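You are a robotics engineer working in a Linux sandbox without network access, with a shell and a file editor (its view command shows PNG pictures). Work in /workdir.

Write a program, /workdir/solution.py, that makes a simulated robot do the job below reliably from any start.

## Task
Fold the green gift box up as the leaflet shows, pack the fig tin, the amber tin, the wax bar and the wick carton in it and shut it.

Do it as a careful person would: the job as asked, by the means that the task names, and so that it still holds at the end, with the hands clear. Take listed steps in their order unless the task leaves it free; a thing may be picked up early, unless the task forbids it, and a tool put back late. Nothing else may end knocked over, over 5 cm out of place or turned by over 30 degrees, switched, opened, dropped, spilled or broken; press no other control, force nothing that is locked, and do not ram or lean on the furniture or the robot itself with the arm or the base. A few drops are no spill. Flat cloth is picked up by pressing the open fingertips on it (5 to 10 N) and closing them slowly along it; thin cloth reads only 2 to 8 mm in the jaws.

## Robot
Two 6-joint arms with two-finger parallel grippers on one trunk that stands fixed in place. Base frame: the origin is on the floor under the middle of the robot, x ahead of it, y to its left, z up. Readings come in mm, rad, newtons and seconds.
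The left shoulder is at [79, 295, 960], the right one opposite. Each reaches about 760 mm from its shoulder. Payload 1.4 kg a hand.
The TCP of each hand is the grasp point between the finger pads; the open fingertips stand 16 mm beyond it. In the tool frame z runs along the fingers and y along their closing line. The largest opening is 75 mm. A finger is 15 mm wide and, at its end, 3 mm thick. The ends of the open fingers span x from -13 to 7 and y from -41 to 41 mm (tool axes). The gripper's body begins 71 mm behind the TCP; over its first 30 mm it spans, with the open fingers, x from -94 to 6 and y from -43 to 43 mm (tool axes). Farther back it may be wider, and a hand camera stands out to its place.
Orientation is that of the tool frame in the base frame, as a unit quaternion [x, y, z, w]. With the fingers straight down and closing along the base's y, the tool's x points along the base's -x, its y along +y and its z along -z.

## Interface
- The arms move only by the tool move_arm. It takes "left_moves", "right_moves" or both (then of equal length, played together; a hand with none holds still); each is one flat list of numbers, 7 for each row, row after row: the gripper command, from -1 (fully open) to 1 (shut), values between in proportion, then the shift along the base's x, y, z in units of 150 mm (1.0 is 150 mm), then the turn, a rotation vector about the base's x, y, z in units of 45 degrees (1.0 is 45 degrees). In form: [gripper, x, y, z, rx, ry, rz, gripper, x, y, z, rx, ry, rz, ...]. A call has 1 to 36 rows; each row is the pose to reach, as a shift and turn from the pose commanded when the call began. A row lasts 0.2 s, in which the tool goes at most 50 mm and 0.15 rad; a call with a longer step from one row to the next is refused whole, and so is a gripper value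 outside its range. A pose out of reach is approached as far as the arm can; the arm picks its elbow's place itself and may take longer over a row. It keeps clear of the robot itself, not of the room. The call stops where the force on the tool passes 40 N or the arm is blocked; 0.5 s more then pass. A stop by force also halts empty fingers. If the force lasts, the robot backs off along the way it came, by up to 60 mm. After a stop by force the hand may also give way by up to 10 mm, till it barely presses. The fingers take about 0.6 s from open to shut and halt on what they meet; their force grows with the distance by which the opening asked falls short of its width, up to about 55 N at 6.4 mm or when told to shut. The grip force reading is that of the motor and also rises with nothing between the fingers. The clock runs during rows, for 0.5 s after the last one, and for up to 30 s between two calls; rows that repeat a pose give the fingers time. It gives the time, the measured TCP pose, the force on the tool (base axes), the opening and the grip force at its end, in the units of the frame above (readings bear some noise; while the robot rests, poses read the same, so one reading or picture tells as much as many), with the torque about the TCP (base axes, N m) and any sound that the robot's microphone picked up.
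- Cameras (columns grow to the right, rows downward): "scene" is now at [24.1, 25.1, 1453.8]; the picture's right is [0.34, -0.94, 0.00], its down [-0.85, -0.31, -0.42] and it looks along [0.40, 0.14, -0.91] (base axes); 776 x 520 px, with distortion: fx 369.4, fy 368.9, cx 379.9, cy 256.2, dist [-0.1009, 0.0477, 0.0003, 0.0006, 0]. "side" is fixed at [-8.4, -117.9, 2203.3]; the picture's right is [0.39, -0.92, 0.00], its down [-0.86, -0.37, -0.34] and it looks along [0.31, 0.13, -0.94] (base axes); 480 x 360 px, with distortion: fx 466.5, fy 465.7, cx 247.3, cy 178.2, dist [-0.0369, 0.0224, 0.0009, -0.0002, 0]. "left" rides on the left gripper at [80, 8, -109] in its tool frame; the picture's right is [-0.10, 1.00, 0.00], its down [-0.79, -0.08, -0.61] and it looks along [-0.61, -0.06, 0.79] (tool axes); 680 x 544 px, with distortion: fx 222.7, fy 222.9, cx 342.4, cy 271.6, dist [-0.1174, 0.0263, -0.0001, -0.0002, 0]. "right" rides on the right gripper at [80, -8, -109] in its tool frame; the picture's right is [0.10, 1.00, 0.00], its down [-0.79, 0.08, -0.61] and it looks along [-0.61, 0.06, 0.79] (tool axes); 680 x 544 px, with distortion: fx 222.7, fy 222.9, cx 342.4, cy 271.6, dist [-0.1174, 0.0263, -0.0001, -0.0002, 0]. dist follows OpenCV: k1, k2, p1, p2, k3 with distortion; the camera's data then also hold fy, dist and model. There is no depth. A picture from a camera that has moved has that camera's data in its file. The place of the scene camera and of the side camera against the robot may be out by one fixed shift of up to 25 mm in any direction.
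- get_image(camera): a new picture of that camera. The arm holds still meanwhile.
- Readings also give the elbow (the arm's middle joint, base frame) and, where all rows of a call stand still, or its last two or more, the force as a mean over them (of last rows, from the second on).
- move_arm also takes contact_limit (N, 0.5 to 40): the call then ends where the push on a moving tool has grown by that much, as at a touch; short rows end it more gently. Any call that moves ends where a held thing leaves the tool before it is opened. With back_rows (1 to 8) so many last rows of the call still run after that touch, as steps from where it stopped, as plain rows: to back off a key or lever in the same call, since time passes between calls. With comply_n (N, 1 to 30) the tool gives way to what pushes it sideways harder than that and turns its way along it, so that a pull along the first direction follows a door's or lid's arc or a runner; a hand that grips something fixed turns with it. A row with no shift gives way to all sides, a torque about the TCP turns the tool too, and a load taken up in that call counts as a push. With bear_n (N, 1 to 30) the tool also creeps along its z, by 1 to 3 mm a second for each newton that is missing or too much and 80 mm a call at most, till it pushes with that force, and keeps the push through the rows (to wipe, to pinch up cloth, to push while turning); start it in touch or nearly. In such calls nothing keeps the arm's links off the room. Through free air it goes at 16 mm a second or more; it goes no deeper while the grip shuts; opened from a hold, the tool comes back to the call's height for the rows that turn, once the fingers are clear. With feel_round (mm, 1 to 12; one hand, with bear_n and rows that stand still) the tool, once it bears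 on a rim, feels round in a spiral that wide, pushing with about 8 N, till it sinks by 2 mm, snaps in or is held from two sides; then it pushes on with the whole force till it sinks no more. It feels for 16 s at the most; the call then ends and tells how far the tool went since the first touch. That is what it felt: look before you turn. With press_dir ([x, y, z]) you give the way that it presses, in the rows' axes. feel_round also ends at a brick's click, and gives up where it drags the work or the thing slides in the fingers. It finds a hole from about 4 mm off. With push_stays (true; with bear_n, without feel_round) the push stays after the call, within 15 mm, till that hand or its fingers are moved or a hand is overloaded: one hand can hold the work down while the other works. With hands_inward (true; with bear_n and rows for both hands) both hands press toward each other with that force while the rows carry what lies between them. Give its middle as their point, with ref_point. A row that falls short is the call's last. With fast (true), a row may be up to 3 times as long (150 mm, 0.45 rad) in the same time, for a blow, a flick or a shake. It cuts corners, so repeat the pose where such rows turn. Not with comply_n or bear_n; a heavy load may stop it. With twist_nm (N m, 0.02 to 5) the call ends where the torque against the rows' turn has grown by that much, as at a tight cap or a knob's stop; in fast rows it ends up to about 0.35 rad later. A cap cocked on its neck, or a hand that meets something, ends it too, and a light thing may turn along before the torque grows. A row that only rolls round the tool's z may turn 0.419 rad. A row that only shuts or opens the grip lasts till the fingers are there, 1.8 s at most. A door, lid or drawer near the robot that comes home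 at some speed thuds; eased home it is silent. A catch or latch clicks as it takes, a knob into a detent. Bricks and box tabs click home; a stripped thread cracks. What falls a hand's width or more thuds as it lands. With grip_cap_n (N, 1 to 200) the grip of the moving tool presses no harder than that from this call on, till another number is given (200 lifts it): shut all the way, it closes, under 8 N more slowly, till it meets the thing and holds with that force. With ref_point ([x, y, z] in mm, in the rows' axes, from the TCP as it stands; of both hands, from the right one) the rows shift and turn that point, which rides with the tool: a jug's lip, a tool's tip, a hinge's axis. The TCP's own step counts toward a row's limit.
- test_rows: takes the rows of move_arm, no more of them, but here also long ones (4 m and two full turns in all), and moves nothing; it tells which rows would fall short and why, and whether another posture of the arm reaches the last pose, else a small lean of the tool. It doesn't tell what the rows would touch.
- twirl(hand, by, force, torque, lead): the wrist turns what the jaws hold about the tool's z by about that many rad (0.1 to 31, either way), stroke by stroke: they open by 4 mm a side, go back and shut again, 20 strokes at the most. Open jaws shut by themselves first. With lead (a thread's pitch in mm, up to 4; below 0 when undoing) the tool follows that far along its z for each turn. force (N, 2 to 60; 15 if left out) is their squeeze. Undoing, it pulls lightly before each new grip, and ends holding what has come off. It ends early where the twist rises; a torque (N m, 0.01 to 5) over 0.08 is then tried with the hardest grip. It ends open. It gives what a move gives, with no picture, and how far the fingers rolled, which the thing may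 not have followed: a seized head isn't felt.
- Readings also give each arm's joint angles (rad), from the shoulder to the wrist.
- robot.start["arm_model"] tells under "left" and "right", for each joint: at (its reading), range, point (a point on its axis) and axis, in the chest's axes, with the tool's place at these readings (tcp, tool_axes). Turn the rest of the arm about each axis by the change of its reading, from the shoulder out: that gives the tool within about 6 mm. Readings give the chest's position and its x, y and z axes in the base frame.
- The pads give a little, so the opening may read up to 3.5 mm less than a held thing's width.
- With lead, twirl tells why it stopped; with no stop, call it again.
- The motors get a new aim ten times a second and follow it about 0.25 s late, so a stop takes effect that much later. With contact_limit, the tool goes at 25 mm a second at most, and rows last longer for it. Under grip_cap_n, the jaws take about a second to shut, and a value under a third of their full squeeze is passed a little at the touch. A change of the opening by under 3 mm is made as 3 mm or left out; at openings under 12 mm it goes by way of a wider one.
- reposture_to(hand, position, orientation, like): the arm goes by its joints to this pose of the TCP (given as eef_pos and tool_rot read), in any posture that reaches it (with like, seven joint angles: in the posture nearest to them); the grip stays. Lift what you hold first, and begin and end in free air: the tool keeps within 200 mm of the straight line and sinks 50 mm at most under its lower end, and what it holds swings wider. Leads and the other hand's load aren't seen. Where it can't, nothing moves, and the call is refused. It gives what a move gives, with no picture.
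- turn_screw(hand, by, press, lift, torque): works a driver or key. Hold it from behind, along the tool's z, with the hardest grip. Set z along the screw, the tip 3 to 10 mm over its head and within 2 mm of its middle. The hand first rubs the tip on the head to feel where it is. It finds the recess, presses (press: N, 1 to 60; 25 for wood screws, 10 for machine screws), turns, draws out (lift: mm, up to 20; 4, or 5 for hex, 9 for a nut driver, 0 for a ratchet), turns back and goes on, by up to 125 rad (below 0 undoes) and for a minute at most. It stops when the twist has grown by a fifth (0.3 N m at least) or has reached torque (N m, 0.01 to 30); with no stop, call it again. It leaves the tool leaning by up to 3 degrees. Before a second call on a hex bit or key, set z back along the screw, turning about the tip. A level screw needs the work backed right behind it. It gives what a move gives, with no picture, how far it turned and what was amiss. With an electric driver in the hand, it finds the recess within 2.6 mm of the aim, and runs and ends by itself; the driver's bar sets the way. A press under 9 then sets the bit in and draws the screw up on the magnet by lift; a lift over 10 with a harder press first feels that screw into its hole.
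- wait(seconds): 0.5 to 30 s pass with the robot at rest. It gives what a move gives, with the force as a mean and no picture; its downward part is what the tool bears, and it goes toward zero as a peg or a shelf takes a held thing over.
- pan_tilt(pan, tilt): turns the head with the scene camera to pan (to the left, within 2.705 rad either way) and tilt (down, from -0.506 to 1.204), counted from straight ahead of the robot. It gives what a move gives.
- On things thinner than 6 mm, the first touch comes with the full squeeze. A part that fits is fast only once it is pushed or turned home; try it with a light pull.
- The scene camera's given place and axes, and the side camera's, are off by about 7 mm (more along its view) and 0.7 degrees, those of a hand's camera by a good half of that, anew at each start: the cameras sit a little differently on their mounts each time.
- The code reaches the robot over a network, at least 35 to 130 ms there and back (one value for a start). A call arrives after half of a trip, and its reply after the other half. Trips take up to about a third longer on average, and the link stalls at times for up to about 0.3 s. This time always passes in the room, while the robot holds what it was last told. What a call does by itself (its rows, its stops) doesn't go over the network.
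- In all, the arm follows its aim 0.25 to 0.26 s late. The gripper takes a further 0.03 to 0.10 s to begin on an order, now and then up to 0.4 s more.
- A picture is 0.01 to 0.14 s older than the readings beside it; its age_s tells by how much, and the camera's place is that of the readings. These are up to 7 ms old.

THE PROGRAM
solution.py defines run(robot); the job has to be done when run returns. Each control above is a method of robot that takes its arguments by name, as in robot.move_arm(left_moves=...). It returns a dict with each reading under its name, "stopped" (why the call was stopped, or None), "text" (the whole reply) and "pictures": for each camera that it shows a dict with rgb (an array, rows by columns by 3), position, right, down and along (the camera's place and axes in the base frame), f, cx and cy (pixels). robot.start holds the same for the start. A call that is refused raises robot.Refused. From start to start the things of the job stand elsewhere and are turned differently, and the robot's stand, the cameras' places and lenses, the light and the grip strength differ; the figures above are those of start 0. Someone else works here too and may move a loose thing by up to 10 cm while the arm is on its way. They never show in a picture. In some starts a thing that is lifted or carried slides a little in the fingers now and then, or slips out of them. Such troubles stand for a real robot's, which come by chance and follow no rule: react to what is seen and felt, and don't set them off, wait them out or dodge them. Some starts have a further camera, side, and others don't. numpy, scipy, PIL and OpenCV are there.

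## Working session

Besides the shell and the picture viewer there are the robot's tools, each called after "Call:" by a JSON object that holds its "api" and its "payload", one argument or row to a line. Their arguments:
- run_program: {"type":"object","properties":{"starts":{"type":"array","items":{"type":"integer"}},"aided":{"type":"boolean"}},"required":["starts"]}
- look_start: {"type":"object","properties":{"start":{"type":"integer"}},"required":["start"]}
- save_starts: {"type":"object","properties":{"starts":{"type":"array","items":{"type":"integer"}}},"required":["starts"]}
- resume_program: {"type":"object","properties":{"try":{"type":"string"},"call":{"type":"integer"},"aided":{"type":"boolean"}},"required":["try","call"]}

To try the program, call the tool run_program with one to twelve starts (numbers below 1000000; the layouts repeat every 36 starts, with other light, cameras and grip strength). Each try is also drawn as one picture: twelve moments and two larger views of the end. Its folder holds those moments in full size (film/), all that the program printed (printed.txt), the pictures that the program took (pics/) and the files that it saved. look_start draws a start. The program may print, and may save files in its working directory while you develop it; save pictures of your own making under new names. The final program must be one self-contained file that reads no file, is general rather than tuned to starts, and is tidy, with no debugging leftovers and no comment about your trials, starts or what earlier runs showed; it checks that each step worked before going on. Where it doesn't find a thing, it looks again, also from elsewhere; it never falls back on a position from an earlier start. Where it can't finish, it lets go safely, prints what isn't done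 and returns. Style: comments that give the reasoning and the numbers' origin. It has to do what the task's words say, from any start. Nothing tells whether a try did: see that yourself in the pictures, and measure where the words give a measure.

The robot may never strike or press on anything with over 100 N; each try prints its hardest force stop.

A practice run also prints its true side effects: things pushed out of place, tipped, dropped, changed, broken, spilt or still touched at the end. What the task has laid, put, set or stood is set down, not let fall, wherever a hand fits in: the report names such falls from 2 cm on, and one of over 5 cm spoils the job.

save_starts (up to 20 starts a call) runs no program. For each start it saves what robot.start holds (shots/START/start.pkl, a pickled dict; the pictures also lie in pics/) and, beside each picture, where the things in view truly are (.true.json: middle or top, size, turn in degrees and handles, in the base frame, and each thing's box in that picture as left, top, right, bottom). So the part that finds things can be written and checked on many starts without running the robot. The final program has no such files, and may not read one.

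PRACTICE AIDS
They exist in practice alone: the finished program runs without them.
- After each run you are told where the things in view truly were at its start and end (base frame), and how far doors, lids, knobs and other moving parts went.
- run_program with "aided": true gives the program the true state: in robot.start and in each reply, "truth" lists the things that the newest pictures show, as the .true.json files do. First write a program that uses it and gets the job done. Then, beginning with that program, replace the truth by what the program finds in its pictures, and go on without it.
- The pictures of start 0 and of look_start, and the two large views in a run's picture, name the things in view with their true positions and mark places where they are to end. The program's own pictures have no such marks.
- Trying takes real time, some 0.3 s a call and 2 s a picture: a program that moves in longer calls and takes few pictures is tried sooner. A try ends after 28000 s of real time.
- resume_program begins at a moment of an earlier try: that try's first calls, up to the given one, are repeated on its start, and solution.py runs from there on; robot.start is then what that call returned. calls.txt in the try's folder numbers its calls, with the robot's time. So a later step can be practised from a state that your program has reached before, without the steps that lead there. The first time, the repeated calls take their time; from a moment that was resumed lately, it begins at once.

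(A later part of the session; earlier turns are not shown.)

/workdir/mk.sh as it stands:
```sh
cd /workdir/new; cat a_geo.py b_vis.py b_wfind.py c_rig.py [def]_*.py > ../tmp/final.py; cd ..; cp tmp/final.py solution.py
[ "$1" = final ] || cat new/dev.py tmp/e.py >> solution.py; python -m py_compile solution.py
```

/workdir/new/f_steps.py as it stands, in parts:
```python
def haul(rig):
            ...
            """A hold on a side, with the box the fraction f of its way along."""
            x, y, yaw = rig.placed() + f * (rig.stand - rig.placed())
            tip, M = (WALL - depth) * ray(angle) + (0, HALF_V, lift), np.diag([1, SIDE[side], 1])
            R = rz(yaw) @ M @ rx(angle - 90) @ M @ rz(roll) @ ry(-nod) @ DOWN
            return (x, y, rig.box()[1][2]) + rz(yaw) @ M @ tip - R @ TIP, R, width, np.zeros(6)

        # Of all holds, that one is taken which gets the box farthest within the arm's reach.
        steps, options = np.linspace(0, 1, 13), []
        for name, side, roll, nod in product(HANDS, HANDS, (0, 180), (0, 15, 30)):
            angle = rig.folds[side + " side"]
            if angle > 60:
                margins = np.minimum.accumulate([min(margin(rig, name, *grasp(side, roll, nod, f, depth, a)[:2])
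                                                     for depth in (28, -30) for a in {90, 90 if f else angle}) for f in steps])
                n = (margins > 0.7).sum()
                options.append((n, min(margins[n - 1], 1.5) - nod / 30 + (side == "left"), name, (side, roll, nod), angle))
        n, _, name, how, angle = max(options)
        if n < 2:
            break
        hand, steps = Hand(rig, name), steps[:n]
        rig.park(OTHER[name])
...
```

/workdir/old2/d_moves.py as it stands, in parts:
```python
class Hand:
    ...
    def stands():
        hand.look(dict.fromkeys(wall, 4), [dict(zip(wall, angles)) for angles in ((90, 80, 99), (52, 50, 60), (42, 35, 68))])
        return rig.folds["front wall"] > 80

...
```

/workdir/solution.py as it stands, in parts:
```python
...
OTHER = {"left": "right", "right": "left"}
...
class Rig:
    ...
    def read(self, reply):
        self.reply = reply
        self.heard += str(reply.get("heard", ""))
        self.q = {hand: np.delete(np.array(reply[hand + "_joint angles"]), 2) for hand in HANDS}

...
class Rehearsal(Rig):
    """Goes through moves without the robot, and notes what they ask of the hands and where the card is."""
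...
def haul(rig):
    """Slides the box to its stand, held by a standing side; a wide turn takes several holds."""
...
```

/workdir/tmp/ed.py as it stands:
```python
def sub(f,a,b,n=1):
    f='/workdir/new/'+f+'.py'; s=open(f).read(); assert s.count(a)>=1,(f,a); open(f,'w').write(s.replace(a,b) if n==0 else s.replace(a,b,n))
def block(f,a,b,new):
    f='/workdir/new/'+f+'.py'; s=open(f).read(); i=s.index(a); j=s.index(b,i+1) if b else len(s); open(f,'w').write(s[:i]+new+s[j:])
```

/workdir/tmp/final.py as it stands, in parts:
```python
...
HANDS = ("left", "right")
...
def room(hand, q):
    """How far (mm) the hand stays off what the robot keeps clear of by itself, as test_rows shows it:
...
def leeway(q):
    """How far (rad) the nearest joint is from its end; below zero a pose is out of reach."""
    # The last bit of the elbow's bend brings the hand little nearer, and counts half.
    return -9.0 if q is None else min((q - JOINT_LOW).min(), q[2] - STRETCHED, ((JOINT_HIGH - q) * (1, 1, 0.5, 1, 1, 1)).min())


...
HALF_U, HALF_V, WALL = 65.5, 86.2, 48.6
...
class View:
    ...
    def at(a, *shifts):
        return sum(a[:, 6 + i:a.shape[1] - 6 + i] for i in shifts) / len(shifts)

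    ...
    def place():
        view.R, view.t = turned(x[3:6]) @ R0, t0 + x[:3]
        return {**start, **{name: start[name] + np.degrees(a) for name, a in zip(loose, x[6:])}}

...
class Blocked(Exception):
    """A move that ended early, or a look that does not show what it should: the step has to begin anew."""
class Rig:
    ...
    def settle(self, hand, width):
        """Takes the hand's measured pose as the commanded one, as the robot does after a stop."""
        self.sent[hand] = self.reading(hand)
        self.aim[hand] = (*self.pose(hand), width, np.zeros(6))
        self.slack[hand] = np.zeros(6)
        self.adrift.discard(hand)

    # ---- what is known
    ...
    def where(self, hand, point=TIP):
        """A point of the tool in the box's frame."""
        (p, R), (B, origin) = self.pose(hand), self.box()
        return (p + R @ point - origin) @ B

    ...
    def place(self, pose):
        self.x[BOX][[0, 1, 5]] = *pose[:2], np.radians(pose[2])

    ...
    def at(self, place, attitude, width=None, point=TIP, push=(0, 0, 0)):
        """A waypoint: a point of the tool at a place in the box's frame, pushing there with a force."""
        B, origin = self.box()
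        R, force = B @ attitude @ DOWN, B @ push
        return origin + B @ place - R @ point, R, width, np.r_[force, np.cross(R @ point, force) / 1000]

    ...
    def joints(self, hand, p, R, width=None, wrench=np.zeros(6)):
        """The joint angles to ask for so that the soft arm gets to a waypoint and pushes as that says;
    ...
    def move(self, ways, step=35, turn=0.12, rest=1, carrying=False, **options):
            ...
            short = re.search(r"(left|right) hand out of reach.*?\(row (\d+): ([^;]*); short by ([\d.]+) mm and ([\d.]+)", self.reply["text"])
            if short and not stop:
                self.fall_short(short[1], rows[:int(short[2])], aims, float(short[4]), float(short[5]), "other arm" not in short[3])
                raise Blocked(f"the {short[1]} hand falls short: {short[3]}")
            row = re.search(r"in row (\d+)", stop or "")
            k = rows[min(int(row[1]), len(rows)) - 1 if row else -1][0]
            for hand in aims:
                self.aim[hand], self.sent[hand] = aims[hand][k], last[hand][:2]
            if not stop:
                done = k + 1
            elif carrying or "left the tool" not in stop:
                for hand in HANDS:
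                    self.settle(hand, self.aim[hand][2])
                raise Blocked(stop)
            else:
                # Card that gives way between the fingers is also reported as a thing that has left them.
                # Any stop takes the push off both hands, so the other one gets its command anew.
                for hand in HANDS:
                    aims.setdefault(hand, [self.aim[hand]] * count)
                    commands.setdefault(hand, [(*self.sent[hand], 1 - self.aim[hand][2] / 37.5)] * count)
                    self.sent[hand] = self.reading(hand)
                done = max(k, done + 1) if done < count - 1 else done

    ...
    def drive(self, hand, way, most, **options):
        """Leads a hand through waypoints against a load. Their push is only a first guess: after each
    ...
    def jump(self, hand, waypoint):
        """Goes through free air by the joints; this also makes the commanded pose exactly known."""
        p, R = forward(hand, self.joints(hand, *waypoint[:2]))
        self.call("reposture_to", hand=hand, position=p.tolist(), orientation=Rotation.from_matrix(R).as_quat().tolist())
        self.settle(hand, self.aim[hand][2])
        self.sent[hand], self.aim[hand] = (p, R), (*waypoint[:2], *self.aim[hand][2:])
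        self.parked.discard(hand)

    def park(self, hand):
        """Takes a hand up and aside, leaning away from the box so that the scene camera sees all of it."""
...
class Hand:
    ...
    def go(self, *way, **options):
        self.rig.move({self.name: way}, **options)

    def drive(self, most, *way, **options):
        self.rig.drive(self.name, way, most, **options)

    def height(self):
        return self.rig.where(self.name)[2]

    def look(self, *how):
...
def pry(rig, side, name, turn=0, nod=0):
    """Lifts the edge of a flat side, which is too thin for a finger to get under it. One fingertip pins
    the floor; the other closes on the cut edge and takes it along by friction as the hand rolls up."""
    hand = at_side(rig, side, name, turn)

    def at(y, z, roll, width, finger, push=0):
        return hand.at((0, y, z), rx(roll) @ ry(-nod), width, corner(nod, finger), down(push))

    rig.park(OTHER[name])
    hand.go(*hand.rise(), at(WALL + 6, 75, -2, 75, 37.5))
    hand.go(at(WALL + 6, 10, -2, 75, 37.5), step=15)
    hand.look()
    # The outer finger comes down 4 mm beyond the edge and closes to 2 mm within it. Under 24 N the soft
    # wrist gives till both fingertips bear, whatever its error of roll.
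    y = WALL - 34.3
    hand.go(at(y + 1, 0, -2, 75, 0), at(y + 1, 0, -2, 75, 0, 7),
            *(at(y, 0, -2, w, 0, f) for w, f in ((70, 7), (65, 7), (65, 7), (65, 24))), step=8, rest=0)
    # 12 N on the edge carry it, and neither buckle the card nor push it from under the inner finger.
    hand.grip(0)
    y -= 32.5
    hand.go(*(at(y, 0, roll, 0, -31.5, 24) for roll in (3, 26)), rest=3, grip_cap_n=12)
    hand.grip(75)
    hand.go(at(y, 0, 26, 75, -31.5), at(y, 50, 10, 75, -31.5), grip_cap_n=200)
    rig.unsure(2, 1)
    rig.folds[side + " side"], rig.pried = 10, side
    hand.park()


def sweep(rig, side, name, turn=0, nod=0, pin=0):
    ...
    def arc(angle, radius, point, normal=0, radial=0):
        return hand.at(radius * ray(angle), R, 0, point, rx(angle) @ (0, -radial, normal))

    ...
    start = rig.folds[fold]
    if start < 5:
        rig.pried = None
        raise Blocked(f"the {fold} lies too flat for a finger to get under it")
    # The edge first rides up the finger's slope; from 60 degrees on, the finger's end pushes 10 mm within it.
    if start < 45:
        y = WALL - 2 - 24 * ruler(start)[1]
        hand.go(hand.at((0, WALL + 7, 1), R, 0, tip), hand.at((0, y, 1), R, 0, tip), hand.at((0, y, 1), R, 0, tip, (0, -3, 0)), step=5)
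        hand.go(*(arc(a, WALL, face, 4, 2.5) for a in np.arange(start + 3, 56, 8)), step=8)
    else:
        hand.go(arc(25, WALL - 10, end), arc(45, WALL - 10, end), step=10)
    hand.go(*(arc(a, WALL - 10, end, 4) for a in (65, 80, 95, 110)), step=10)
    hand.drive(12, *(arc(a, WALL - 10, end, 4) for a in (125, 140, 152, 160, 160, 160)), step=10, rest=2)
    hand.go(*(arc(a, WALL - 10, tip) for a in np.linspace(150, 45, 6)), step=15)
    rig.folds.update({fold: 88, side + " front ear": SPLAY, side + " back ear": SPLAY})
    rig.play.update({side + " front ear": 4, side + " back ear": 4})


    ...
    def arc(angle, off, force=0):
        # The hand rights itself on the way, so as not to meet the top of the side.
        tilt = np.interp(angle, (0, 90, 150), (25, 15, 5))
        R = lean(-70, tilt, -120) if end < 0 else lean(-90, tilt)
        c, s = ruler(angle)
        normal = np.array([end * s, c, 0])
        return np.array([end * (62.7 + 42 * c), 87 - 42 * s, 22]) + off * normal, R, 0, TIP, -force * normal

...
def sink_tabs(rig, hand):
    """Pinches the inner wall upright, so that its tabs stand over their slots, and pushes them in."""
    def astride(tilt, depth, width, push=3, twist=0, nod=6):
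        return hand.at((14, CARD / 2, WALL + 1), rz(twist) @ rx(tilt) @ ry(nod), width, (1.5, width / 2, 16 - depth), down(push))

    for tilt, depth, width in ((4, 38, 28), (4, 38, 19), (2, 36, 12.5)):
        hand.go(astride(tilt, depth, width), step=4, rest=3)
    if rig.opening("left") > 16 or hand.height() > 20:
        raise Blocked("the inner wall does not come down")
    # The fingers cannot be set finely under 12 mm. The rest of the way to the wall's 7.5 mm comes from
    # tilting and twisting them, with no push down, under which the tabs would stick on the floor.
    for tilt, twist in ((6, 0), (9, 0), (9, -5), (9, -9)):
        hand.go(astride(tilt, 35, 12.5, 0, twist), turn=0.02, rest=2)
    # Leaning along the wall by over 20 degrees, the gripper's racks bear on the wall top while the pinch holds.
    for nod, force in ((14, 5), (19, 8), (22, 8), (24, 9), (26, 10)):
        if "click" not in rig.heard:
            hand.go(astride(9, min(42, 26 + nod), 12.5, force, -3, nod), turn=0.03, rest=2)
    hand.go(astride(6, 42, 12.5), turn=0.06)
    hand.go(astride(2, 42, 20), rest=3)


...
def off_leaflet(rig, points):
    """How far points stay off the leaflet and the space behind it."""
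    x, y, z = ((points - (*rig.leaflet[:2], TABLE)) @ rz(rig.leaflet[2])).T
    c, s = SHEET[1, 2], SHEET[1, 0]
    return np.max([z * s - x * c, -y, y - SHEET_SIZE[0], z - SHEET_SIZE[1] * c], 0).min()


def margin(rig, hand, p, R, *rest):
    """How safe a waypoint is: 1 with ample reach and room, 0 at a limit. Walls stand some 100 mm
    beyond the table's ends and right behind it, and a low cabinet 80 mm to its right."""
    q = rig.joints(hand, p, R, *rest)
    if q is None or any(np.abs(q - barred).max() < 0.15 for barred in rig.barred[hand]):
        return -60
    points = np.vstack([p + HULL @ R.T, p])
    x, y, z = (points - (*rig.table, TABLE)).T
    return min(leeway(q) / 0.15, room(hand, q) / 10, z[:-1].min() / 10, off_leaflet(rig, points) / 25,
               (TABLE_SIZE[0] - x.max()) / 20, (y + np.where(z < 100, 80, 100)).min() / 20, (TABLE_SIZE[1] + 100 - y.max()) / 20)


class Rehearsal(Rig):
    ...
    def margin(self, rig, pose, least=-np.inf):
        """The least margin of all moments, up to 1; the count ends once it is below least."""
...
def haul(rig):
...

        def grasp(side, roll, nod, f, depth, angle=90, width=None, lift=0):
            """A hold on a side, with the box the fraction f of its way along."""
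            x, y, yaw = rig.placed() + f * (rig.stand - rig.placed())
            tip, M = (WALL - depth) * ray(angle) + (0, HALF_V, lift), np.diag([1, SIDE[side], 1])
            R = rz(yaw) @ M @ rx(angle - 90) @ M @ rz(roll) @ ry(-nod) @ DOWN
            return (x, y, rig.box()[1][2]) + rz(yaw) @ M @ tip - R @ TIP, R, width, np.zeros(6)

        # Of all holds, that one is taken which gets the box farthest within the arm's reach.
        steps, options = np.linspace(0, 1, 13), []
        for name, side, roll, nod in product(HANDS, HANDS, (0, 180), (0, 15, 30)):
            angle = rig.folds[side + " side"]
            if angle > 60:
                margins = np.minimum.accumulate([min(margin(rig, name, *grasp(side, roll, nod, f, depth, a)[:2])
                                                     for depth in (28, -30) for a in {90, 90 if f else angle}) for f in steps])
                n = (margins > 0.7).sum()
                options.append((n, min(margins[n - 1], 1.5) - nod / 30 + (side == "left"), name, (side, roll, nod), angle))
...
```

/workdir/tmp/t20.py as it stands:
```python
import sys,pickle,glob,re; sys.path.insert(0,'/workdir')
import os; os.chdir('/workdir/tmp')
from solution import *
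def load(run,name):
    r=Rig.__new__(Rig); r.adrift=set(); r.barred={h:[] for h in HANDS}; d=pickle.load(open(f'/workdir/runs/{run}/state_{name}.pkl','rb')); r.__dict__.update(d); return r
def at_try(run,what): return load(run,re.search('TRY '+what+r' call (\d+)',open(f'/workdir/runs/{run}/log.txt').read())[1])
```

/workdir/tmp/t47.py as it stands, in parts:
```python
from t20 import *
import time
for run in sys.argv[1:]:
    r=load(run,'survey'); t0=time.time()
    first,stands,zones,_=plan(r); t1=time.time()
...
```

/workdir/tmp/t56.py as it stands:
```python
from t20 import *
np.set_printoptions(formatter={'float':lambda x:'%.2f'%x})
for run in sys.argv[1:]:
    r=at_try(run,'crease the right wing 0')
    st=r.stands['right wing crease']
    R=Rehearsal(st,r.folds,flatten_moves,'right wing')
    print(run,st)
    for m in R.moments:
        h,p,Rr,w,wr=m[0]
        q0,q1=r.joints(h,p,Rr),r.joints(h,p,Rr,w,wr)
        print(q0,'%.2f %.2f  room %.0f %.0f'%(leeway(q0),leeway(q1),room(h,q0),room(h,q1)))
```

```bash
cd /workdir; ./U 124_start77 "TRY fold the left side 0" "=> fold the left side True" 150 | grep -v sight; grep PLAN runs/124_start77/log.txt | cut -c1-100;  ./U 123_start60 "TRY fold the right side 0" "TRY fold the right side 1" 150 | grep -v sight
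```

```text
TRY fold the left side 0 call 22
23  l [0 103 76] is [-2 102 76] F [-5 2 -0] w75.0 g0  
24  l [0 103 11] is [-0 102 12] F [0 0 2] w75.0 g0  
   look 25 l  143/148 [-0 -0 -0] box [383 -0] 1 off [-10 -10 -3] -1.5  
26  l [-0 100 0] is [-3 104 0] F [3 2 24] w66.7 g5  
27  l [0 96 14] is [-0 94 13] F [1 -1 22] w42.5 g0  ls=14
28  l [-0 99 55] is [-0 100 54] F [-0 0 -1] w74.7 g0  BOX[393 8 741 3 0]
29  l [-18 225 118] is [-17 226 118] F [2 -0 -1] w74.7 g0  
30  r [0 -15 14] is [-0 -14 15] F [1 0 2]  
31  r [0 -15 0] is [-3 -15 -2] F [1 -0 14]  
32  l [-0 150 25] is [-1 150 24] F [-0 1 1]  
33  l [-0 146 7] is [-2 147 5] F [1 1 1]  
   look 34 l  157/166 [2 3 -1] box [382 -3] 2 off [-11 -11 -3] -1.3 ls=14(14) 
    STOP 35 row 6 (left hand): the force on the tool passed its limit a
35  l [0 127 1] is [4 137 8] F [-0 -1 1] w0.0 g0 ['stops so far: 1, the hardest at 40 N', 'stopped in row 6 (left hand): the force on the tool passed 
BLOCKED stopped in row 6 (left hand): the force on the tool passed its limit at 40 N (the readings are from after the stop); the commanded pose is now
36  l [4 137 8] is [4 138 8] F [-0 -0 0] w0.0 g0  
37  r [-1 -11 3] is [-1 -11 2] F [-1 -1 1]  
38  l [-17 228 118] is [-18 232 113] F [1 -0 -2] w0.0 g0  
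39  r [-30 -221 118] is [-34 -223 113] F [4 0 -2]  
   look 40 s  310/313  box [383 -5] 2 off [-11 -9 -3] -2.1 lbe=-1(0) ls=17(16) lfe=-2(-0) 
  => fold the left side False | ls=16
TRY fold the left side 1 call 40
41  r [-0 -15 14] is [-1 -16 9] F [0 0 2]  
42  r [-0 -15 0] is [-3 -18 -2] F [0 -1 17]  
43  l [-0 150 25] is [-2 154 19] F [-1 0 2] w0.0 g0  
44  l [0 146 7] is [-2 151 4] F [-1 3 5] w0.0 g0  
   look 45 l  154/169 [1 2 0] box [382 -7] 2 off [-12 -11 -3] -2.0 ls=16(16) 
    STOP 46 row 8 (left hand): the force on the tool passed its limit a
46  l [0 126 1] is [-0 147 5] F [1 0 -0] w0.0 g0 ['stops so far: 2, the hardest at 40 N', 'stopped in row 8 (left hand): the force on the tool passed 
BLOCKED stopped in row 8 (left hand): the force on the tool passed its limit at 40 N (the readings are from after the stop); the commanded pose is now
47  l [-0 147 5] is [0 148 5] F [1 0 0] w0.0 g0  
48  r [-2 -13 3] is [-2 -13 3] F [-2 -1 1]  
49  l [-16 232 118] is [-16 233 117] F [3 0 -2] w0.0 g0  
50  r [-31 -217 118] is [-33 -220 112] F [4 0 -0]  
   look 51 s  310/313  box [383 -6] 2 off [-10 -11 -3] -1.1 lbe=-2(0) ls=19(16) lfe=-2(-0) 
  => fold the left side False | ls=16
TRY fold the left side 2 call 51
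52  r [-0 -15 14] is [1 -16 11] F [-0 -1 2]  
53  r [-0 -15 0] is [-1 -16 -2] F [4 -2 17]  
54  l [-0 150 25] is [1 151 25] F [0 1 2] w0.0 g0  
55  l [-0 146 7] is [-1 148 5] F [2 2 2] w0.0 g0  
   look 56 l  151/167 [1 0 0] box [382 -7] 2 off [-11 -12 -3] -1.0 ls=15(16) 
57  l [-0 126 1] is [4 131 4] F [-3 7 5] w0.0 g0  
58  l [-0 115 27] is [4 119 27] F [0 6 -1] w0.0 g0  ls=46
59  l [-0 75 34] is [1 75 34] F [-6 3 4] w0.0 g0  ls=116
60  l [-0 66 30] is [1 67 28] F [-3 3 3] w0.0 g0  ls=133
61  l [-0 59 23] is [0 64 26] F [-4 6 6] w0.0 g0  lbe=-6 lfe=-6 ls=139
62  l [-0 54 16] is [0 62 23] F [-4 9 12] w0.0 g0  lbe=-19 lfe=-19 ls=145
63  l [-0 52 11] is [0 61 18] F [-2 11 19] w0.0 g0  lbe=-40 lfe=-40 ls=152
64  l [-0 52 11] is [1 59 14] F [-0 8 15] w0.0 g0  lbe=-75 lfe=-75 ls=161
65  l [-0 52 11] is [1 58 14] F [0 8 14] w0.0 g0  lbe=-77 lfe=-77
66  l [0 113 27] is [-0 114 26] F [0 -0 1] w0.0 g0  lbe=-38 lfe=-38 ls=90
67  r [-31 -217 118] is [-32 -220 111] F [3 0 -0]  
68  l [-15 232 118] is [-17 233 117] F [-3 -1 -2] w0.0 g0  
   look 69 s  326/347  box [382 -6] 2 off [-11 -11 -3] -1.1 lbe=-38(-38) ls=90(90) lfe=-37(-38) 
  => fold the left side True | ls=90 lfe=-38 lbe=-38
PLAN [184 -360] [508 200 -6] left [383 -0 1] [390 -60   0] [390 -60   0] [390 -60   0] [390 -60   0]
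TRY fold the right side 0 call 81
82  l [0 88 79] is [-2 87 77] F [-10 5 -0] w39.6 g0  
   look 83 l  193/215 [-0 1 0] box [443 -11] -1 off [6 0 -2] 0.6  
84  l [0 87 21] is [-2 86 21] F [-1 1 1] w39.6 g0  
85  l [0 87 21] is [-4 87 17] F [-3 2 0] w1.5 g60  ls=89
86  l [-46 96 21] is [-48 97 17] F [5 -3 -0] w1.5 g60  BOX[396 0 741 0 0]
87  l [0 86 79] is [-1 86 76] F [1 0 -2] w39.5 g0  ls=87
   look 88 l  176/190 [-1 -2 -1] box [401 2] -0 off [5 2 -2] -0.1  
89  l [-43 222 116] is [-43 223 114] F [3 -0 0] w39.5 g0  
90  r [0 -103 76] is [-2 -103 75] F [-4 -2 0] w72.7 g0  
91  r [0 -103 11] is [-2 -102 11] F [0 -0 1] w72.7 g0  
   look 92 r  168/174 [1 -0 0] box [401 2] -0 off [5 2 -2] -0.0  
    STOP 93 row 4 (right hand): the force on the tool passed its limit 
93  r [-0 -100 0] is [-3 -103 1] F [1 -0 -1] w73.0 g0 ['stops so far: 1, the hardest at 40 N', 'stopped in row 4 (right hand): the force on the tool p
BLOCKED stopped in row 4 (right hand): the force on the tool passed its limit at 40 N (the readings are from after the stop); the commanded pose is no
94  r [-3 -103 1] is [-2 -103 0] F [0 -0 0] w73.0 g0  
95  r [-42 -227 116] is [-43 -229 117] F [3 -0 -1] w73.0 g0  
   look 96 s  304/329  box [402 2] 0 off [6 2 -2] 0.0 rfe=-5(0) rbe=-2(0) rs=7(0) OFF
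  => fold the right side False | ls=87 lfe=-30 lbe=-30
TRY fold the right side 1 call 96
```

```bash
cd /workdir; cp -r new old4; cat > tmp/p1.py <<'E'
import sys; sys.path.insert(0,'tmp')
from ed import *
sub('c_rig','''            if not stop:
                done = k + 1
            elif carrying or "left the tool" not in stop:
                for hand in HANDS:
                    self.settle(hand, self.aim[hand][2])
                raise Blocked(stop)
''','''            # A stop resets the hands' commands, to within some 5 mm of their readings.
            self.adrift |= set(HANDS) - self.parked if stop else set()
            if not stop:
                done = k + 1
            elif carrying or "left the tool" not in stop:
                for hand in HANDS:
                    self.settle(hand, self.aim[hand][2])
                raise Blocked(stop)
''')
sub('c_rig','''        self.slack[hand] = np.zeros(6)
        self.adrift.discard(hand)
''','''        self.slack[hand] = np.zeros(6)
''')
sub('c_rig','''        self.sent[hand], self.aim[hand] = (p, R), (*waypoint[:2], *self.aim[hand][2:])
        self.parked.discard(hand)
''','''        self.sent[hand], self.aim[hand] = (p, R), (*waypoint[:2], *self.aim[hand][2:])
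        self.parked.discard(hand)
        self.adrift.discard(hand)
''')
sub('e_plan','''    q = rig.joints(hand, p, R, *rest)
    if q is None or''','''    q = rig.joints(hand, p, R, *rest)
    if q is None or''')
sub('e_plan','''    return min(leeway(q) / 0.15, room''','''    # Where a hand pushes, the arm stands short of its command, and both have to be within the joints' ranges.
    return min(leeway(q) / 0.15, leeway(rig.joints(hand, p, R) if rest else q) / 0.1, room''')
sub('d_moves','''    def height(self):
        return self.rig.where(self.name)[2]
''','''    def place(self):
        """Where the fingertips have got to."""
        return (self.rig.where(self.name) - self.origin) @ self.M
''')
sub('d_moves','hand.height() > 20','hand.place()[2] > 20')
sub('d_moves','''    # 12 N on the edge carry it''','''    # Where the arm is very soft, the outer finger sticks on the table and the hand goes to meet it instead.
    gap = hand.place()[1] - y - 2
    if gap > 2.5:
        hand.go(at(y, 0, -2, 64 - min(gap, 6), 0, 24), rest=2)
    # 12 N on the edge carry it''')
sub('d_moves','''        hand.go(*(arc(a, WALL, face, 4, 2.5) for a in np.arange(start + 3, 56, 8)), step=8)
''','''        hand.drive(10, *(arc(a, WALL, face, 4, 2.5) for a in np.arange(start + 3, 56, 8)), step=8)
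''')
sub('d_moves','''    hand.go(*(arc(a, WALL - 10, end, 4) for a in (65, 80, 95, 110)), step=10)
    hand.drive(12, *(arc(a, WALL - 10, end, 4) for a in (125, 140, 152, 160, 160, 160)), step=10, rest=2)
    hand.go(*(arc(a, WALL - 10, tip) for a in np.linspace(150, 45, 6)), step=15)
    rig.folds.update({fold: 88, side''','''    hand.drive(12, *(arc(a, WALL - 10, end, 4) for a in (65, 80, 95, 110, 125, 140, 152, 160, 160, 160)), step=10, rest=2)
    _, y, z = hand.place()
    hand.go(*(arc(a, WALL - 10, tip) for a in np.linspace(150, 45, 6)), step=15)
    rig.folds.update({fold: 0.56 * np.degrees(np.arctan2(abs(z), y)), side''')
sub('f_steps','''        for name, side, roll, nod in product(HANDS, HANDS, (0, 180), (0, 15, 30)):
            angle = rig.folds[side + " side"]
            if angle > 60:
''','''        for name, side, roll, nod in product(HANDS, HANDS, (0, 180), (0, 15, 30, -15)):
            angle = rig.folds[side + " side"]
            if angle > 60:
''')
E
python tmp/p1.py; grep -n "n = (margins" -B3 -A5 new/f_steps.py
```

```text
18-            if angle > 60:
19-                margins = np.minimum.accumulate([min(margin(rig, name, *grasp(side, roll, nod, f, depth, a)[:2])
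20-                                                     for depth in (28, -30) for a in {90, 90 if f else angle}) for f in steps])
21:                n = (margins > 0.7).sum()
22-                options.append((n, min(margins[n - 1], 1.5) - nod / 30 + (side == "left"), name, (side, roll, nod), angle))
23-        n, _, name, how, angle = max(options)
24-        if n < 2:
25-            break
26-        hand, steps = Hand(rig, name), steps[:n]
```

```bash
cd /workdir; cat > tmp/p2.py <<'E'
import sys; sys.path.insert(0,'tmp')
from ed import *
sub('f_steps','''                n = (margins > 0.7).sum()
                options.append((n, min(margins[n - 1], 1.5) - nod / 30 + (side == "left"), name, (side, roll, nod), angle))
        n, _, name, how, angle = max(options)
''','''                ample = margins[1] > 0.7
                n = (margins > (0.7 if ample else 0.1)).sum()
                options.append((ample, n, min(margins[n - 1], 1.5) - abs(nod) / 30 + (side == "left"), name, (side, roll, nod), angle))
        _, n, _, name, how, angle = max(options)
''')
sub('f_steps','''that one is taken which gets the box farthest within the arm's reach.''','''that one is taken which gets the box farthest, if it can be with ample reach.''')
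sub('e_plan','''def margin(rig, hand, p, R, *rest):''','''def margin(rig, hand, p, R, width=None, wrench=np.zeros(6)):''')
sub('e_plan','''    q = rig.joints(hand, p, R, *rest)
    if q is None or''','''    q = rig.joints(hand, p, R, width, wrench)
    if q is None or''')
sub('e_plan','''    return min(leeway(q) / 0.15, leeway(rig.joints(hand, p, R) if rest else q) / 0.1, room(hand, q) / 10, z[:-1].min() / 10, off_leaflet(rig, points) / 25,
''','''    reach = min(leeway(q) / 0.15, leeway(rig.joints(hand, p, R)) / 0.1 if wrench.any() else np.inf)
    return min(reach, room(hand, q) / 10, z[:-1].min() / 10, off_leaflet(rig, points) / 25,
''')
E
python tmp/p2.py; sh mk.sh; cd tmp; ls -d ../runs/12[1-4]_* | sed 's/.*runs.//' | awk -F'start' '{k=$2%36; r[k]=$0} END{for(k in r) print r[k]}' | sort -t t -k3 -n > lay.txt; wc -l lay.txt; (head -17 lay.txt | xargs python t47.py > l1.txt &) ; tail -n +18 lay.txt | xargs python t47.py > l2.txt; sleep 25; cat l1.txt l2.txt | cut -c1-230
```

```text
34 lay.txt
start36 5s [268 -344] [390  0  0]. . . . . [380 40 -88]. . [ 370  0 -122]. [350 -20 -48]. [370  0 -88]. [350 40 -76]0.8 . . .
start44 11s [196 -508] [350 -60 -12]. [380 -80 -6]. [ 380 -120  6]. [380 -60 -6]-0.3 [380 -80 -6]. [380 20 -88]. . [ 370  0 -122]. [350 -20 -48]. [370  0 -88]. [360 20 -88]. . . .
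start45 20s [196 -392] [390 -40  0]. 0.8 [380 -80  0]. [390 -40  0]. . [380 20 -88]. . [ 370  0 -122]. [350 -20 -48]. [370  0 -88]. [350 20 -88]. . . .
start46 14s [276 -284] [400  0  0]. . . . . [380 100 -88]. . [ 370  60 -122]. [330 20 -48]0.6 [370 60 -88]. [310 40 -82]. [330 80 -82]. [360 80 -82]. [330 120 -82].
start47 11s [188 -296] [390  0  0]. . . . . [380 100 -88]. . [ 370  40 -122]. [340 20 -48]. [370 40 -88]. [310 60 -82]. [310 80 -82]. . [310 100 -82].
start48 1s [188 -408] [400  0  0]. . . . . [380 20 -88]. . [ 370  0 -122]. [350  0 -48]. [370  0 -88]. [370 20 -88]. . . .
start49 2s [188 -400] [390 -40  0]. . . . . [380 20 -88]. . [ 370  0 -122]. [350  0 -48]. [370  0 -88]. [360 20 -88]. . . .
start50 10s [204 -460] [360 -40 -6]. [400 -60  0]. [380 -60  0]. [390 -80  6]0.9 [390 -60  0]. [380 20 -88]. . [ 370  0 -122]. [350 -20 -48]. [370  0 -88]. [350 20 -88]. . . .
start51 3s [180 -348] [380  0  0]. . . . . [380 40 -88]. . [ 370  0 -122]. [360  0 -48]. [370  0 -88]. [320 60 -88]. . . .
start52 14s [144 -364] [360 -40  0]. [390 -40  0]. [380 -80  0]. [390 -40  0]0.9 . [360 20 -88]. . [ 370  0 -122]. [350  0 -48]. [370  0 -88]. [340 40 -88]. . . .
start53 2s [204 -356] [400  0  0]. . . . . [380 40 -88]. . [ 370  0 -122]. [350 -20 -48]. [370  0 -88]. [330 40 -82]. . . .
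start54 8s [220 -360] [390 -60  6]. . . . . [380 40 -88]. . [ 370  0 -122]. [360  0 -48]. [370  0 -88]. [350 40 -88]. . . .
start55 1s [232 -392] [390  0  0]. . . . . [380 20 -88]. . [ 370  0 -122]. [350  0 -48]. [370  0 -88]. [360 20 -88]. . . .
start56 2s [184 -408] [390  0  0]. . 0.9 0.9 . [380 20 -88]. . [ 370  0 -122]. [360  0 -48]. [370  0 -88]. [370 20 -88]. . . .
start58 2s [176 -392] [400 -40  0]. . . . . [380 20 -88]. . [ 370  0 -122]. [340 -40 -48]. [370  0 -88]. [340 20 -88]0.9 . . .
start59 5s [192 -344] [400 -40  0]. . . . . [380 40 -88]. . [ 370  0 -122]. [350 -20 -48]. [370  0 -88]. [340 40 -76]. . . .
start60 1s [232 -400] [400  0  0]. . . . . [380 20 -88]. . [ 370  0 -122]. [340 -20 -48]. [370  0 -88]. . . . .
start61 2s [280 -436] [400 -20  0]. . . . . [380 20 -88]. . [ 370  0 -122]. [350 -40 -48]. [370  0 -88]. [360  0 -88]. . . .
start62 2s [236 -428] [400 -20  0]. . . . . [380 20 -88]. . [ 370  0 -122]. [350 -60 -48]. [370  0 -88]. [360  0 -88]. . . .
start63 7s [232 -320] [390 20  0]. . . . . [380 80 -88]. . [ 370  20 -122]. [350 20 -48]. [370 20 -88]. [340 60 -76]0.8 . . 0.8
start64 1s [176 -400] [400  0  0]. . . . . [380 20 -88]. . [ 370  0 -122]. [340 -20 -48]. [370  0 -88]. . . . .
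start65 8s [200 -456] [390 -40  0]0.5 [400 -60  0]. [380 -60  0]. [390 -40  0]0.5 [390 -60  0]. [380 20 -88]. . [ 370  0 -122]. [350 -20 -48]. [370  0 -88]. [350 20 -88]. . . .
start67 12s [152 -292] [400  0  0]. . . . . [380 100 -88]. . [ 370  60 -122]. [330 20 -48]0.7 [370 60 -88]. [310 40 -82]. [310 80 -82]0.9 . [310 100 -82].
start68 10s [200 -308] [400 20  0]. . . . . [380 80 -88]. . [ 370  40 -122]. [340  0 -48]. [370 40 -88]. [300 60 -82]. [310 80 -82]0.6 . [320 100 -82].
start70 15s [204 -496] [330 -60 -6]. [390 -80 -6]. [ 380 -120  6]. [390 -40 -6]-0.2 [390 -80 -6]. [380 20 -88]. . [ 370  0 -122]. [340 -20 -48]. [370  0 -88]. [350 20 -88]. . . .
start71 8s [288 -356] [400  0  0]. . . . . [380 40 -88]. . [ 370  0 -122]. [340 -20 -48]. [370  0 -88]. [360 20 -76]. [350 20 -76]. [370 20 -76]. [360 20 -76]0.6
start74 1s [272 -452] [400  0  0]. . . . . [380 20 -88]. . [ 370  0 -122]. [350 -20 -48]. [370  0 -88]. [360 20 -88]. . . .
start75 14s [276 -512] [390 -20  6]0.7 0.7 0.7 0.7 0.7 [380 20 -88]. . [ 370  0 -122]. [350  0 -48]. [370  0 -88]. [360 20 -88]. . . .
start76 1s [200 -404] [400  0  0]. . . . . [380 20 -88]. . [ 370  0 -122]. [350 -20 -48]. [370  0 -88]. [350 20 -88]. . . .
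start77 13s [184 -360] [390 -60  0]. . . 0.9 . [380 40 -88]. . [ 370  0 -122]. [360  0 -48]. [370  0 -88]. [350 40 -88]. . . .
start78 2s [236 -364] [400  0  0]. . . . . [380 20 -88]. . [ 370  0 -122]. [350 -20 -48]. [370  0 -88]. [330 40 -82]. . . .
start79 1s [192 -372] [400  0  0]. . . . . [380 20 -88]. . [ 370  0 -122]. [350 -20 -48]. [370  0 -88]. [360 20 -82]. . . .
start141 11s [148 -288] [400  0  0]. . . . . [380 100 -88]. . [ 370  60 -122]. [320 20 -48]0.9 [370 60 -88]. [310 40 -82]. [310 80 -82]. . [310 120 -82].
start181 29s [340 -312] [420  0  0]0.7 . [430  0  6]. [420  0  0]. [430  0 -6]. [430 80 -82]. . [ 400  40 -122]. [380 -20 -54]0.9 [380 40 -88]. [390  0 -76]. [420 20 -88]. [420 20 -76]. [390 80 -76].
```

```bash
cd /workdir/tmp; sed -i "s/    st=r.stands\['right wing crease'\]/    st=plan(load(run,'survey'))[1]['right wing crease']/" t56.py; python t56.py 124_start181 124_start145 | cut -c1-100 | awk '/start/ || $7<0.3'; cat > t59.py <<'E'
from t20 import *
# dry run of hauls from the start pose, with noise
import solution as S
class Dry(Rehearsal):
    pass
rng=np.random.default_rng(0)
for run in open('lay.txt').read().split():
    r=load(run,'survey'); out=[]
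    second=OTHER[r.first]
    for k in range(4):
        for a,b,folds in ((r.first+' side',second+' side',{r.first+' side':90}),('right back ear','front wall',{'left side':90,'right side':90})):
            pose=r.stands[a]+rng.normal(0,[6,6,2]); n=[0]
            def moves(d):
                d.stand=np.array(r.stands[b],float); d.table,d.leaflet,d.barred=r.table,r.leaflet,r.barred
                d.joints=r.joints
                old=d.look
                def look(*_): n[0]+=0.5
                d.look=look
                haul(d)
            try: Rehearsal(pose,folds,moves); out.append('%d'%n[0])
            except Unfinished: out.append('X')
    print(run,''.join(out[::2]),''.join(out[1::2]),flush=True)
E
python t59.py | paste - - - | cut -c1-150
```

```text
124_start181 [420  20 -88]
[0.31 0.99 1.33 1.27 1.11 -1.35] 0.27 0.41  room 188 201
[0.31 1.11 1.15 1.41 1.10 -1.36] 0.13 0.30  room 200 219
[0.31 1.07 1.21 1.35 1.10 -1.36] 0.18 0.29  room 197 197
124_start145 [410  40 -88]
[0.35 1.08 1.20 1.36 1.08 -1.31] 0.17 0.34  room 189 208
[0.36 1.04 1.26 1.31 1.08 -1.30] 0.23 0.33  room 186 186
121_start36 1111 1111	121_start44 1111 1111	121_start45 1111 1111
121_start46 1111 1111	121_start47 1111 1111	122_start48 1111 1111
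122_start49 0111 1111	123_start50 1111 1111	121_start51 1111 1111
122_start52 1111 1111	122_start53 1111 1111	122_start54 1111 1111
122_start55 1111 1111	122_start56 1111 1111	123_start58 1111 1111
123_start59 1111 1111	123_start60 1111 1111	123_start61 1111 1111
123_start62 1111 1111	123_start63 1111 1111	123_start64 1111 1111
123_start65 1111 1111	124_start67 1111 1111	121_start68 1111 1111
124_start70 1111 1111	124_start71 1111 1111	124_start74 1111 1111
124_start75 1111 1111	124_start76 1111 1111	124_start77 1111 1111
124_start78 1111 1111	124_start79 1111 1111	124_start141 1111 1111
124_start181 2222 1111		
```

Call:
{"api": "run_program", "payload": {
  "starts": [106,142,103,217,93,102,80,113,81,82,83,84],
  "aided": true
}}

```text
start 106: the program ran to its end; ended at 331 s after 149 calls; force stops 3, the hardest at 40 N; side effects: none; picture: runs/125_start106/film.png
truly, at the start (base frame, mm): green gift box middle [458.0, -110.0, 741.0], turned -166.0 degrees; fig tin middle [257.0, -336.0, 749.0], turned 17.0 degrees; green gift box inside top [459.0, -112.0, 742.0], turned -166.0 degrees; amber tin middle [258.0, -132.0, 749.0], turned 160.0 degrees; wax bar middle [351.0, 177.0, 749.0], turned -89.0 degrees; wick carton middle [291.0, 57.0, 749.0], turned -150.0 degrees; green gift box right back ear middle [373.0, -224.0, 741.0], turned to 0.0 degrees (shut 90.0, open 0.0); green gift box right side middle [351.0, -137.0, 741.0], turned to -0.0 degrees (shut 90.0, open 0.0); green gift box right lid wing middle [404.0, -308.0, 741.0], turned to 0.0 degrees (shut 90.0, open 0.0); green gift box back wall middle [480.0, -198.0, 741.0], turned to -0.0 degrees (shut 90.0, open 0.0); green gift box right front ear middle [329.0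, -48.0, 741.0], turned to -0.0 degrees (shut 90.0, open 0.0); green gift box lid middle [501.0, -281.0, 741.0], turned to -0.0 degrees (shut 90.0, open 0.0); green gift box inner wall middle [423.0, 29.0, 741.0], turned to -0.0 degrees (shut 90.0, open 0.0); green gift box wall top middle [430.0, 3.0, 741.0], turned to -0.0 degrees (shut 90.0, open 0.0); green gift box front wall middle [436.0, -23.0, 741.0], turned to -0.0 degrees (shut 90.0, open 0.0); green gift box lid flap middle [521.0, -359.0, 741.0], turned to 0.0 degrees (shut 90.0, open 0.0)
truly, at the end (base frame, mm): green gift box middle [453.0, -110.0, 741.0], turned -166.0 degrees; fig tin middle [257.0, -336.0, 749.0], turned 17.0 degrees; green gift box inside top [453.0, -112.0, 743.0], turned -166.0 degrees; amber tin middle [313.0, -393.0, 749.0], turned -25.0 degrees; wax bar middle [351.0, 177.0, 749.0], turned -89.0 degrees; wick carton middle [291.0, 57.0, 749.0], turned -150.0 degrees; green gift box right back ear middle [368.0, -224.0, 744.0], turned to 0.1 degrees (shut 90.0, open 0.0); green gift box right side middle [346.0, -138.0, 744.0], turned to 5.8 degrees (shut 90.0, open 0.0); green gift box right lid wing middle [399.0, -308.0, 741.0], turned to 0.0 degrees (shut 90.0, open 0.0); green gift box back wall middle [475.0, -198.0, 741.0], turned to -0.0 degrees (shut 90.0, open 0.0); green gift box lid middle [496.0, -281.0, 741.0], turned to 0.0 degrees (shut 90.0, open 0.0); green gift box right front ear middle [323.0, -48.0, 744.0], turned to 0.4 degrees (shut 90.0, open 0.0); green gift box lid flap middle [516.0, -359.0, 741.0], turned to 0.0 degrees (shut 90.0, open 0.0); green gift box inner wall middle [417.0, 29.0, 741.0], turned to 0.0 degrees (shut 90.0, open 0.0);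 green gift box front wall middle [431.0, -23.0, 741.0], turned to 0.0 degrees (shut 90.0, open 0.0); green gift box left back ear middle [582.0, -170.0, 741.0], turned to 0.1 degrees (shut 90.0, open 0.0)
truly, parts that move: green gift box right back ear turns from 90 (shut) to 0 (open) degrees: 0 at the start, 0 to 0.1 on the way, 0.1 at the end; green gift box right side turns from 90 (shut) to 0 (open) degrees: -0 at the start, -0 to 5.8 on the way, 5.8 at the end; green gift box right lid wing turns from 90 (shut) to 0 (open) degrees: 0 at the start, 0 to 0 on the way, 0 at the end; green gift box back wall turns from 90 (shut) to 0 (open) degrees: -0 at the start, -0 to -0 on the way, -0 at the end; green gift box right front ear turns from 90 (shut) to 0 (open) degrees: -0 at the start, -0 to 0.5 on the way, 0.4 at the end; green gift box lid turns from 90 (shut) to 0 (open) degrees: -0 at the start, -0 to -0 on the way, 0 at the end; green gift box inner wall turns from 90 (shut) to 0 (open) degrees: -0 at the start, -0 to -0 on the way, 0 at the end; green gift box wall top turns from 90 (shut) to 0 (open) degrees: -0 at the start, -0 to -0 on the way, 0 at the end
fold the right side: the right side lies too flat for a finger to get under it
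fold the right side: the right side lies too flat for a finger to get under it
fold the right side: stopped in row 4 (right hand): the force on the tool passed its limit at 40 N (the readings are from after the stop); the commanded pose is now the measured one
fold the right side: stopped in row 4 (right hand): the force on the tool passed its limit at 40 N (the readings are from after the stop); the commanded pose is now the measured one
fold the right side: the right side lies too flat for a finger to get under it
fold the right side: the right side lies too flat for a finger to get under it
fold the right side: stopped in row 1 (right hand): the force on the tool passed its limit at 40 N (the readings are from after the stop); the commanded pose is now the measured one
fold the right side: the right side lies too flat for a finger to get under it

start 142: the program ran to its end; ended at 1077 s after 548 calls; force stops 0; side effects: none; picture: runs/125_start142/film.png
truly, at the start (base frame, mm): green gift box middle [458.0, -110.0, 741.0], turned -166.0 degrees; fig tin middle [257.0, -336.0, 749.0], turned 17.0 degrees; green gift box inside top [459.0, -112.0, 742.0], turned -166.0 degrees; amber tin middle [258.0, -132.0, 749.0], turned 160.0 degrees; wax bar middle [351.0, 177.0, 749.0], turned -89.0 degrees; wick carton middle [291.0, 57.0, 749.0], turned -150.0 degrees; green gift box right front ear middle [329.0, -48.0, 741.0], turned to -0.0 degrees (shut 90.0, open 0.0); green gift box inner wall middle [423.0, 29.0, 741.0], turned to -0.0 degrees (shut 90.0, open 0.0); green gift box wall top middle [430.0, 3.0, 741.0], turned to -0.0 degrees (shut 90.0, open 0.0); green gift box front wall middle [436.0, -23.0, 741.0], turned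 to -0.0 degrees (shut 90.0, open 0.0); green gift box right side middle [351.0, -137.0, 741.0], turned to -0.0 degrees (shut 90.0, open 0.0); green gift box right back ear middle [373.0, -224.0, 741.0], turned to 0.0 degrees (shut 90.0, open 0.0); green gift box right lid wing middle [404.0, -308.0, 741.0], turned to 0.0 degrees (shut 90.0, open 0.0); green gift box back wall middle [480.0, -198.0, 741.0], turned to -0.0 degrees (shut 90.0, open 0.0); green gift box left front ear middle [543.0, 6.0, 741.0], turned to -0.0 degrees (shut 90.0, open 0.0); green gift box lid middle [501.0, -281.0, 741.0], turned to -0.0 degrees (shut 90.0, open 0.0)
truly, at the end (base frame, mm): green gift box middle [363.0, 1.0, 741.0], turned -178.0 degrees; fig tin middle [319.0, 24.0, 752.0], turned 28.0 degrees; green gift box inside top [363.0, 0.0, 742.0], turned -178.0 degrees; amber tin middle [323.0, -33.0, 752.0], turned 27.0 degrees; wax bar middle [409.0, 4.0, 751.0], turned 92.0 degrees; wick carton middle [367.0, 1.0, 751.0], turned -89.0 degrees; green gift box wall top middle [361.0, 64.0, 790.0], turned to 88.4 degrees (shut 90.0, open 0.0); green gift box back wall middle [364.0, -65.0, 766.0], turned to 87.6 degrees (shut 90.0, open 0.0); green gift box front wall middle [361.0, 67.0, 766.0], turned to 89.4 degrees (shut 90.0, open 0.0); green gift box inner wall middle [361.0, 61.0, 766.0], turned to 90.8 degrees (shut 90.0, open 0.0); green gift box right back ear middle [305.0, -63.0, 765.0], turned to 89.6 degrees (shut 90.0, open 0.0); green gift box right front ear middle [304.0, 63.0, 765.0], turned to 89.6 degrees (shut 90.0, open 0.0); green gift box lid flap middle [361.0, 57.0, 765.0], turned to 85.0 degrees (shut 90.0, open 0.0); green gift box left front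 ear middle [418.0, 66.0, 766.0], turned to 89.6 degrees (shut 90.0, open 0.0); green gift box left back ear middle [424.0, -60.0, 765.0], turned to 89.4 degrees (shut 90.0, open 0.0); green gift box lid middle [363.0, -5.0, 787.0], turned to 94.8 degrees (shut 90.0, open 0.0)
truly, parts that move: green gift box right front ear turns from 90 (shut) to 0 (open) degrees: -0 at the start, -36.5 to 168.9 on the way, 89.6 at the end; green gift box inner wall turns from 90 (shut) to 0 (open) degrees: -0 at the start, -0 to 105.9 on the way, 90.8 at the end; green gift box wall top turns from 90 (shut) to 0 (open) degrees: -0 at the start, -0 to 100.3 on the way, 88.4 at the end; green gift box front wall turns from 90 (shut) to 0 (open) degrees: -0 at the start, -0.5 to 90.6 on the way, 89.4 at the end; green gift box right side turns from 90 (shut) to 0 (open) degrees: -0 at the start, -0 to 153.5 on the way, 91.5 at the end; green gift box right back ear turns from 90 (shut) to 0 (open) degrees: 0 at the start, -37 to 172 on the way, 89.6 at the end; green gift box right lid wing turns from 90 (shut) to 0 (open) degrees: 0 at the start, 0 to 172 on the way, 92.9 at the end; green gift box back wall turns from 90 (shut) to 0 (open) degrees: -0 at the start, -1 to 90.6 on the way, 87.6 at the end
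fold the right side: the right side lies too flat for a finger to get under it
fold the right side: the right side lies too flat for a finger to get under it
fold the right side: the right side lies too flat for a finger to get under it
fold the right side: the right side lies too flat for a finger to get under it
fold the right side: the right side lies too flat for a finger to get under it
fold the right side: the right side lies too flat for a finger to get under it

start 103: the program ran to its end; ended at 835 s after 446 calls; force stops 0; side effects: none; picture: runs/125_start103/film.png
truly, at the start (base frame, mm): green gift box middle [276.0, 95.0, 741.0], turned -95.0 degrees; fig tin middle [503.0, -169.0, 749.0], turned 94.0 degrees; green gift box inside top [278.0, 95.0, 742.0], turned -95.0 degrees; amber tin middle [329.0, -137.0, 749.0], turned -133.0 degrees; wax bar middle [335.0, 291.0, 749.0], turned -157.0 degrees; wick carton middle [389.0, 442.0, 749.0], turned 21.0 degrees; green gift box right side middle [266.0, -15.0, 741.0], turned to 0.0 degrees (shut 90.0, open 0.0); green gift box left back ear middle [375.0, 197.0, 741.0], turned to 0.0 degrees (shut 90.0, open 0.0); green gift box right back ear middle [355.0, -23.0, 741.0], turned to 0.0 degrees (shut 90.0, open 0.0); green gift box right front ear middle [175.0, -7.0, 741.0], turned to -0.0 degrees (shut 90.0, open 0.0); green gift box left side middle [286.0, 205.0, 741.0], turned to 0.0 degrees (shut 90.0, open 0.0); green gift box left lid wing middle [463.0, 179.0, 741.0], turned to 0.0 degrees (shut 90.0, open 0.0); green gift box back wall middle [366.0, 87.0, 741.0], turned to -0.0 degrees (shut 90.0, open 0.0); green gift box front wall middle [186.0, 103.0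, 741.0], turned to -0.0 degrees (shut 90.0, open 0.0); green gift box right lid wing middle [445.0, -22.0, 741.0], turned to 0.0 degrees (shut 90.0, open 0.0); green gift box wall top middle [159.0, 105.0, 741.0], turned to -0.0 degrees (shut 90.0, open 0.0)
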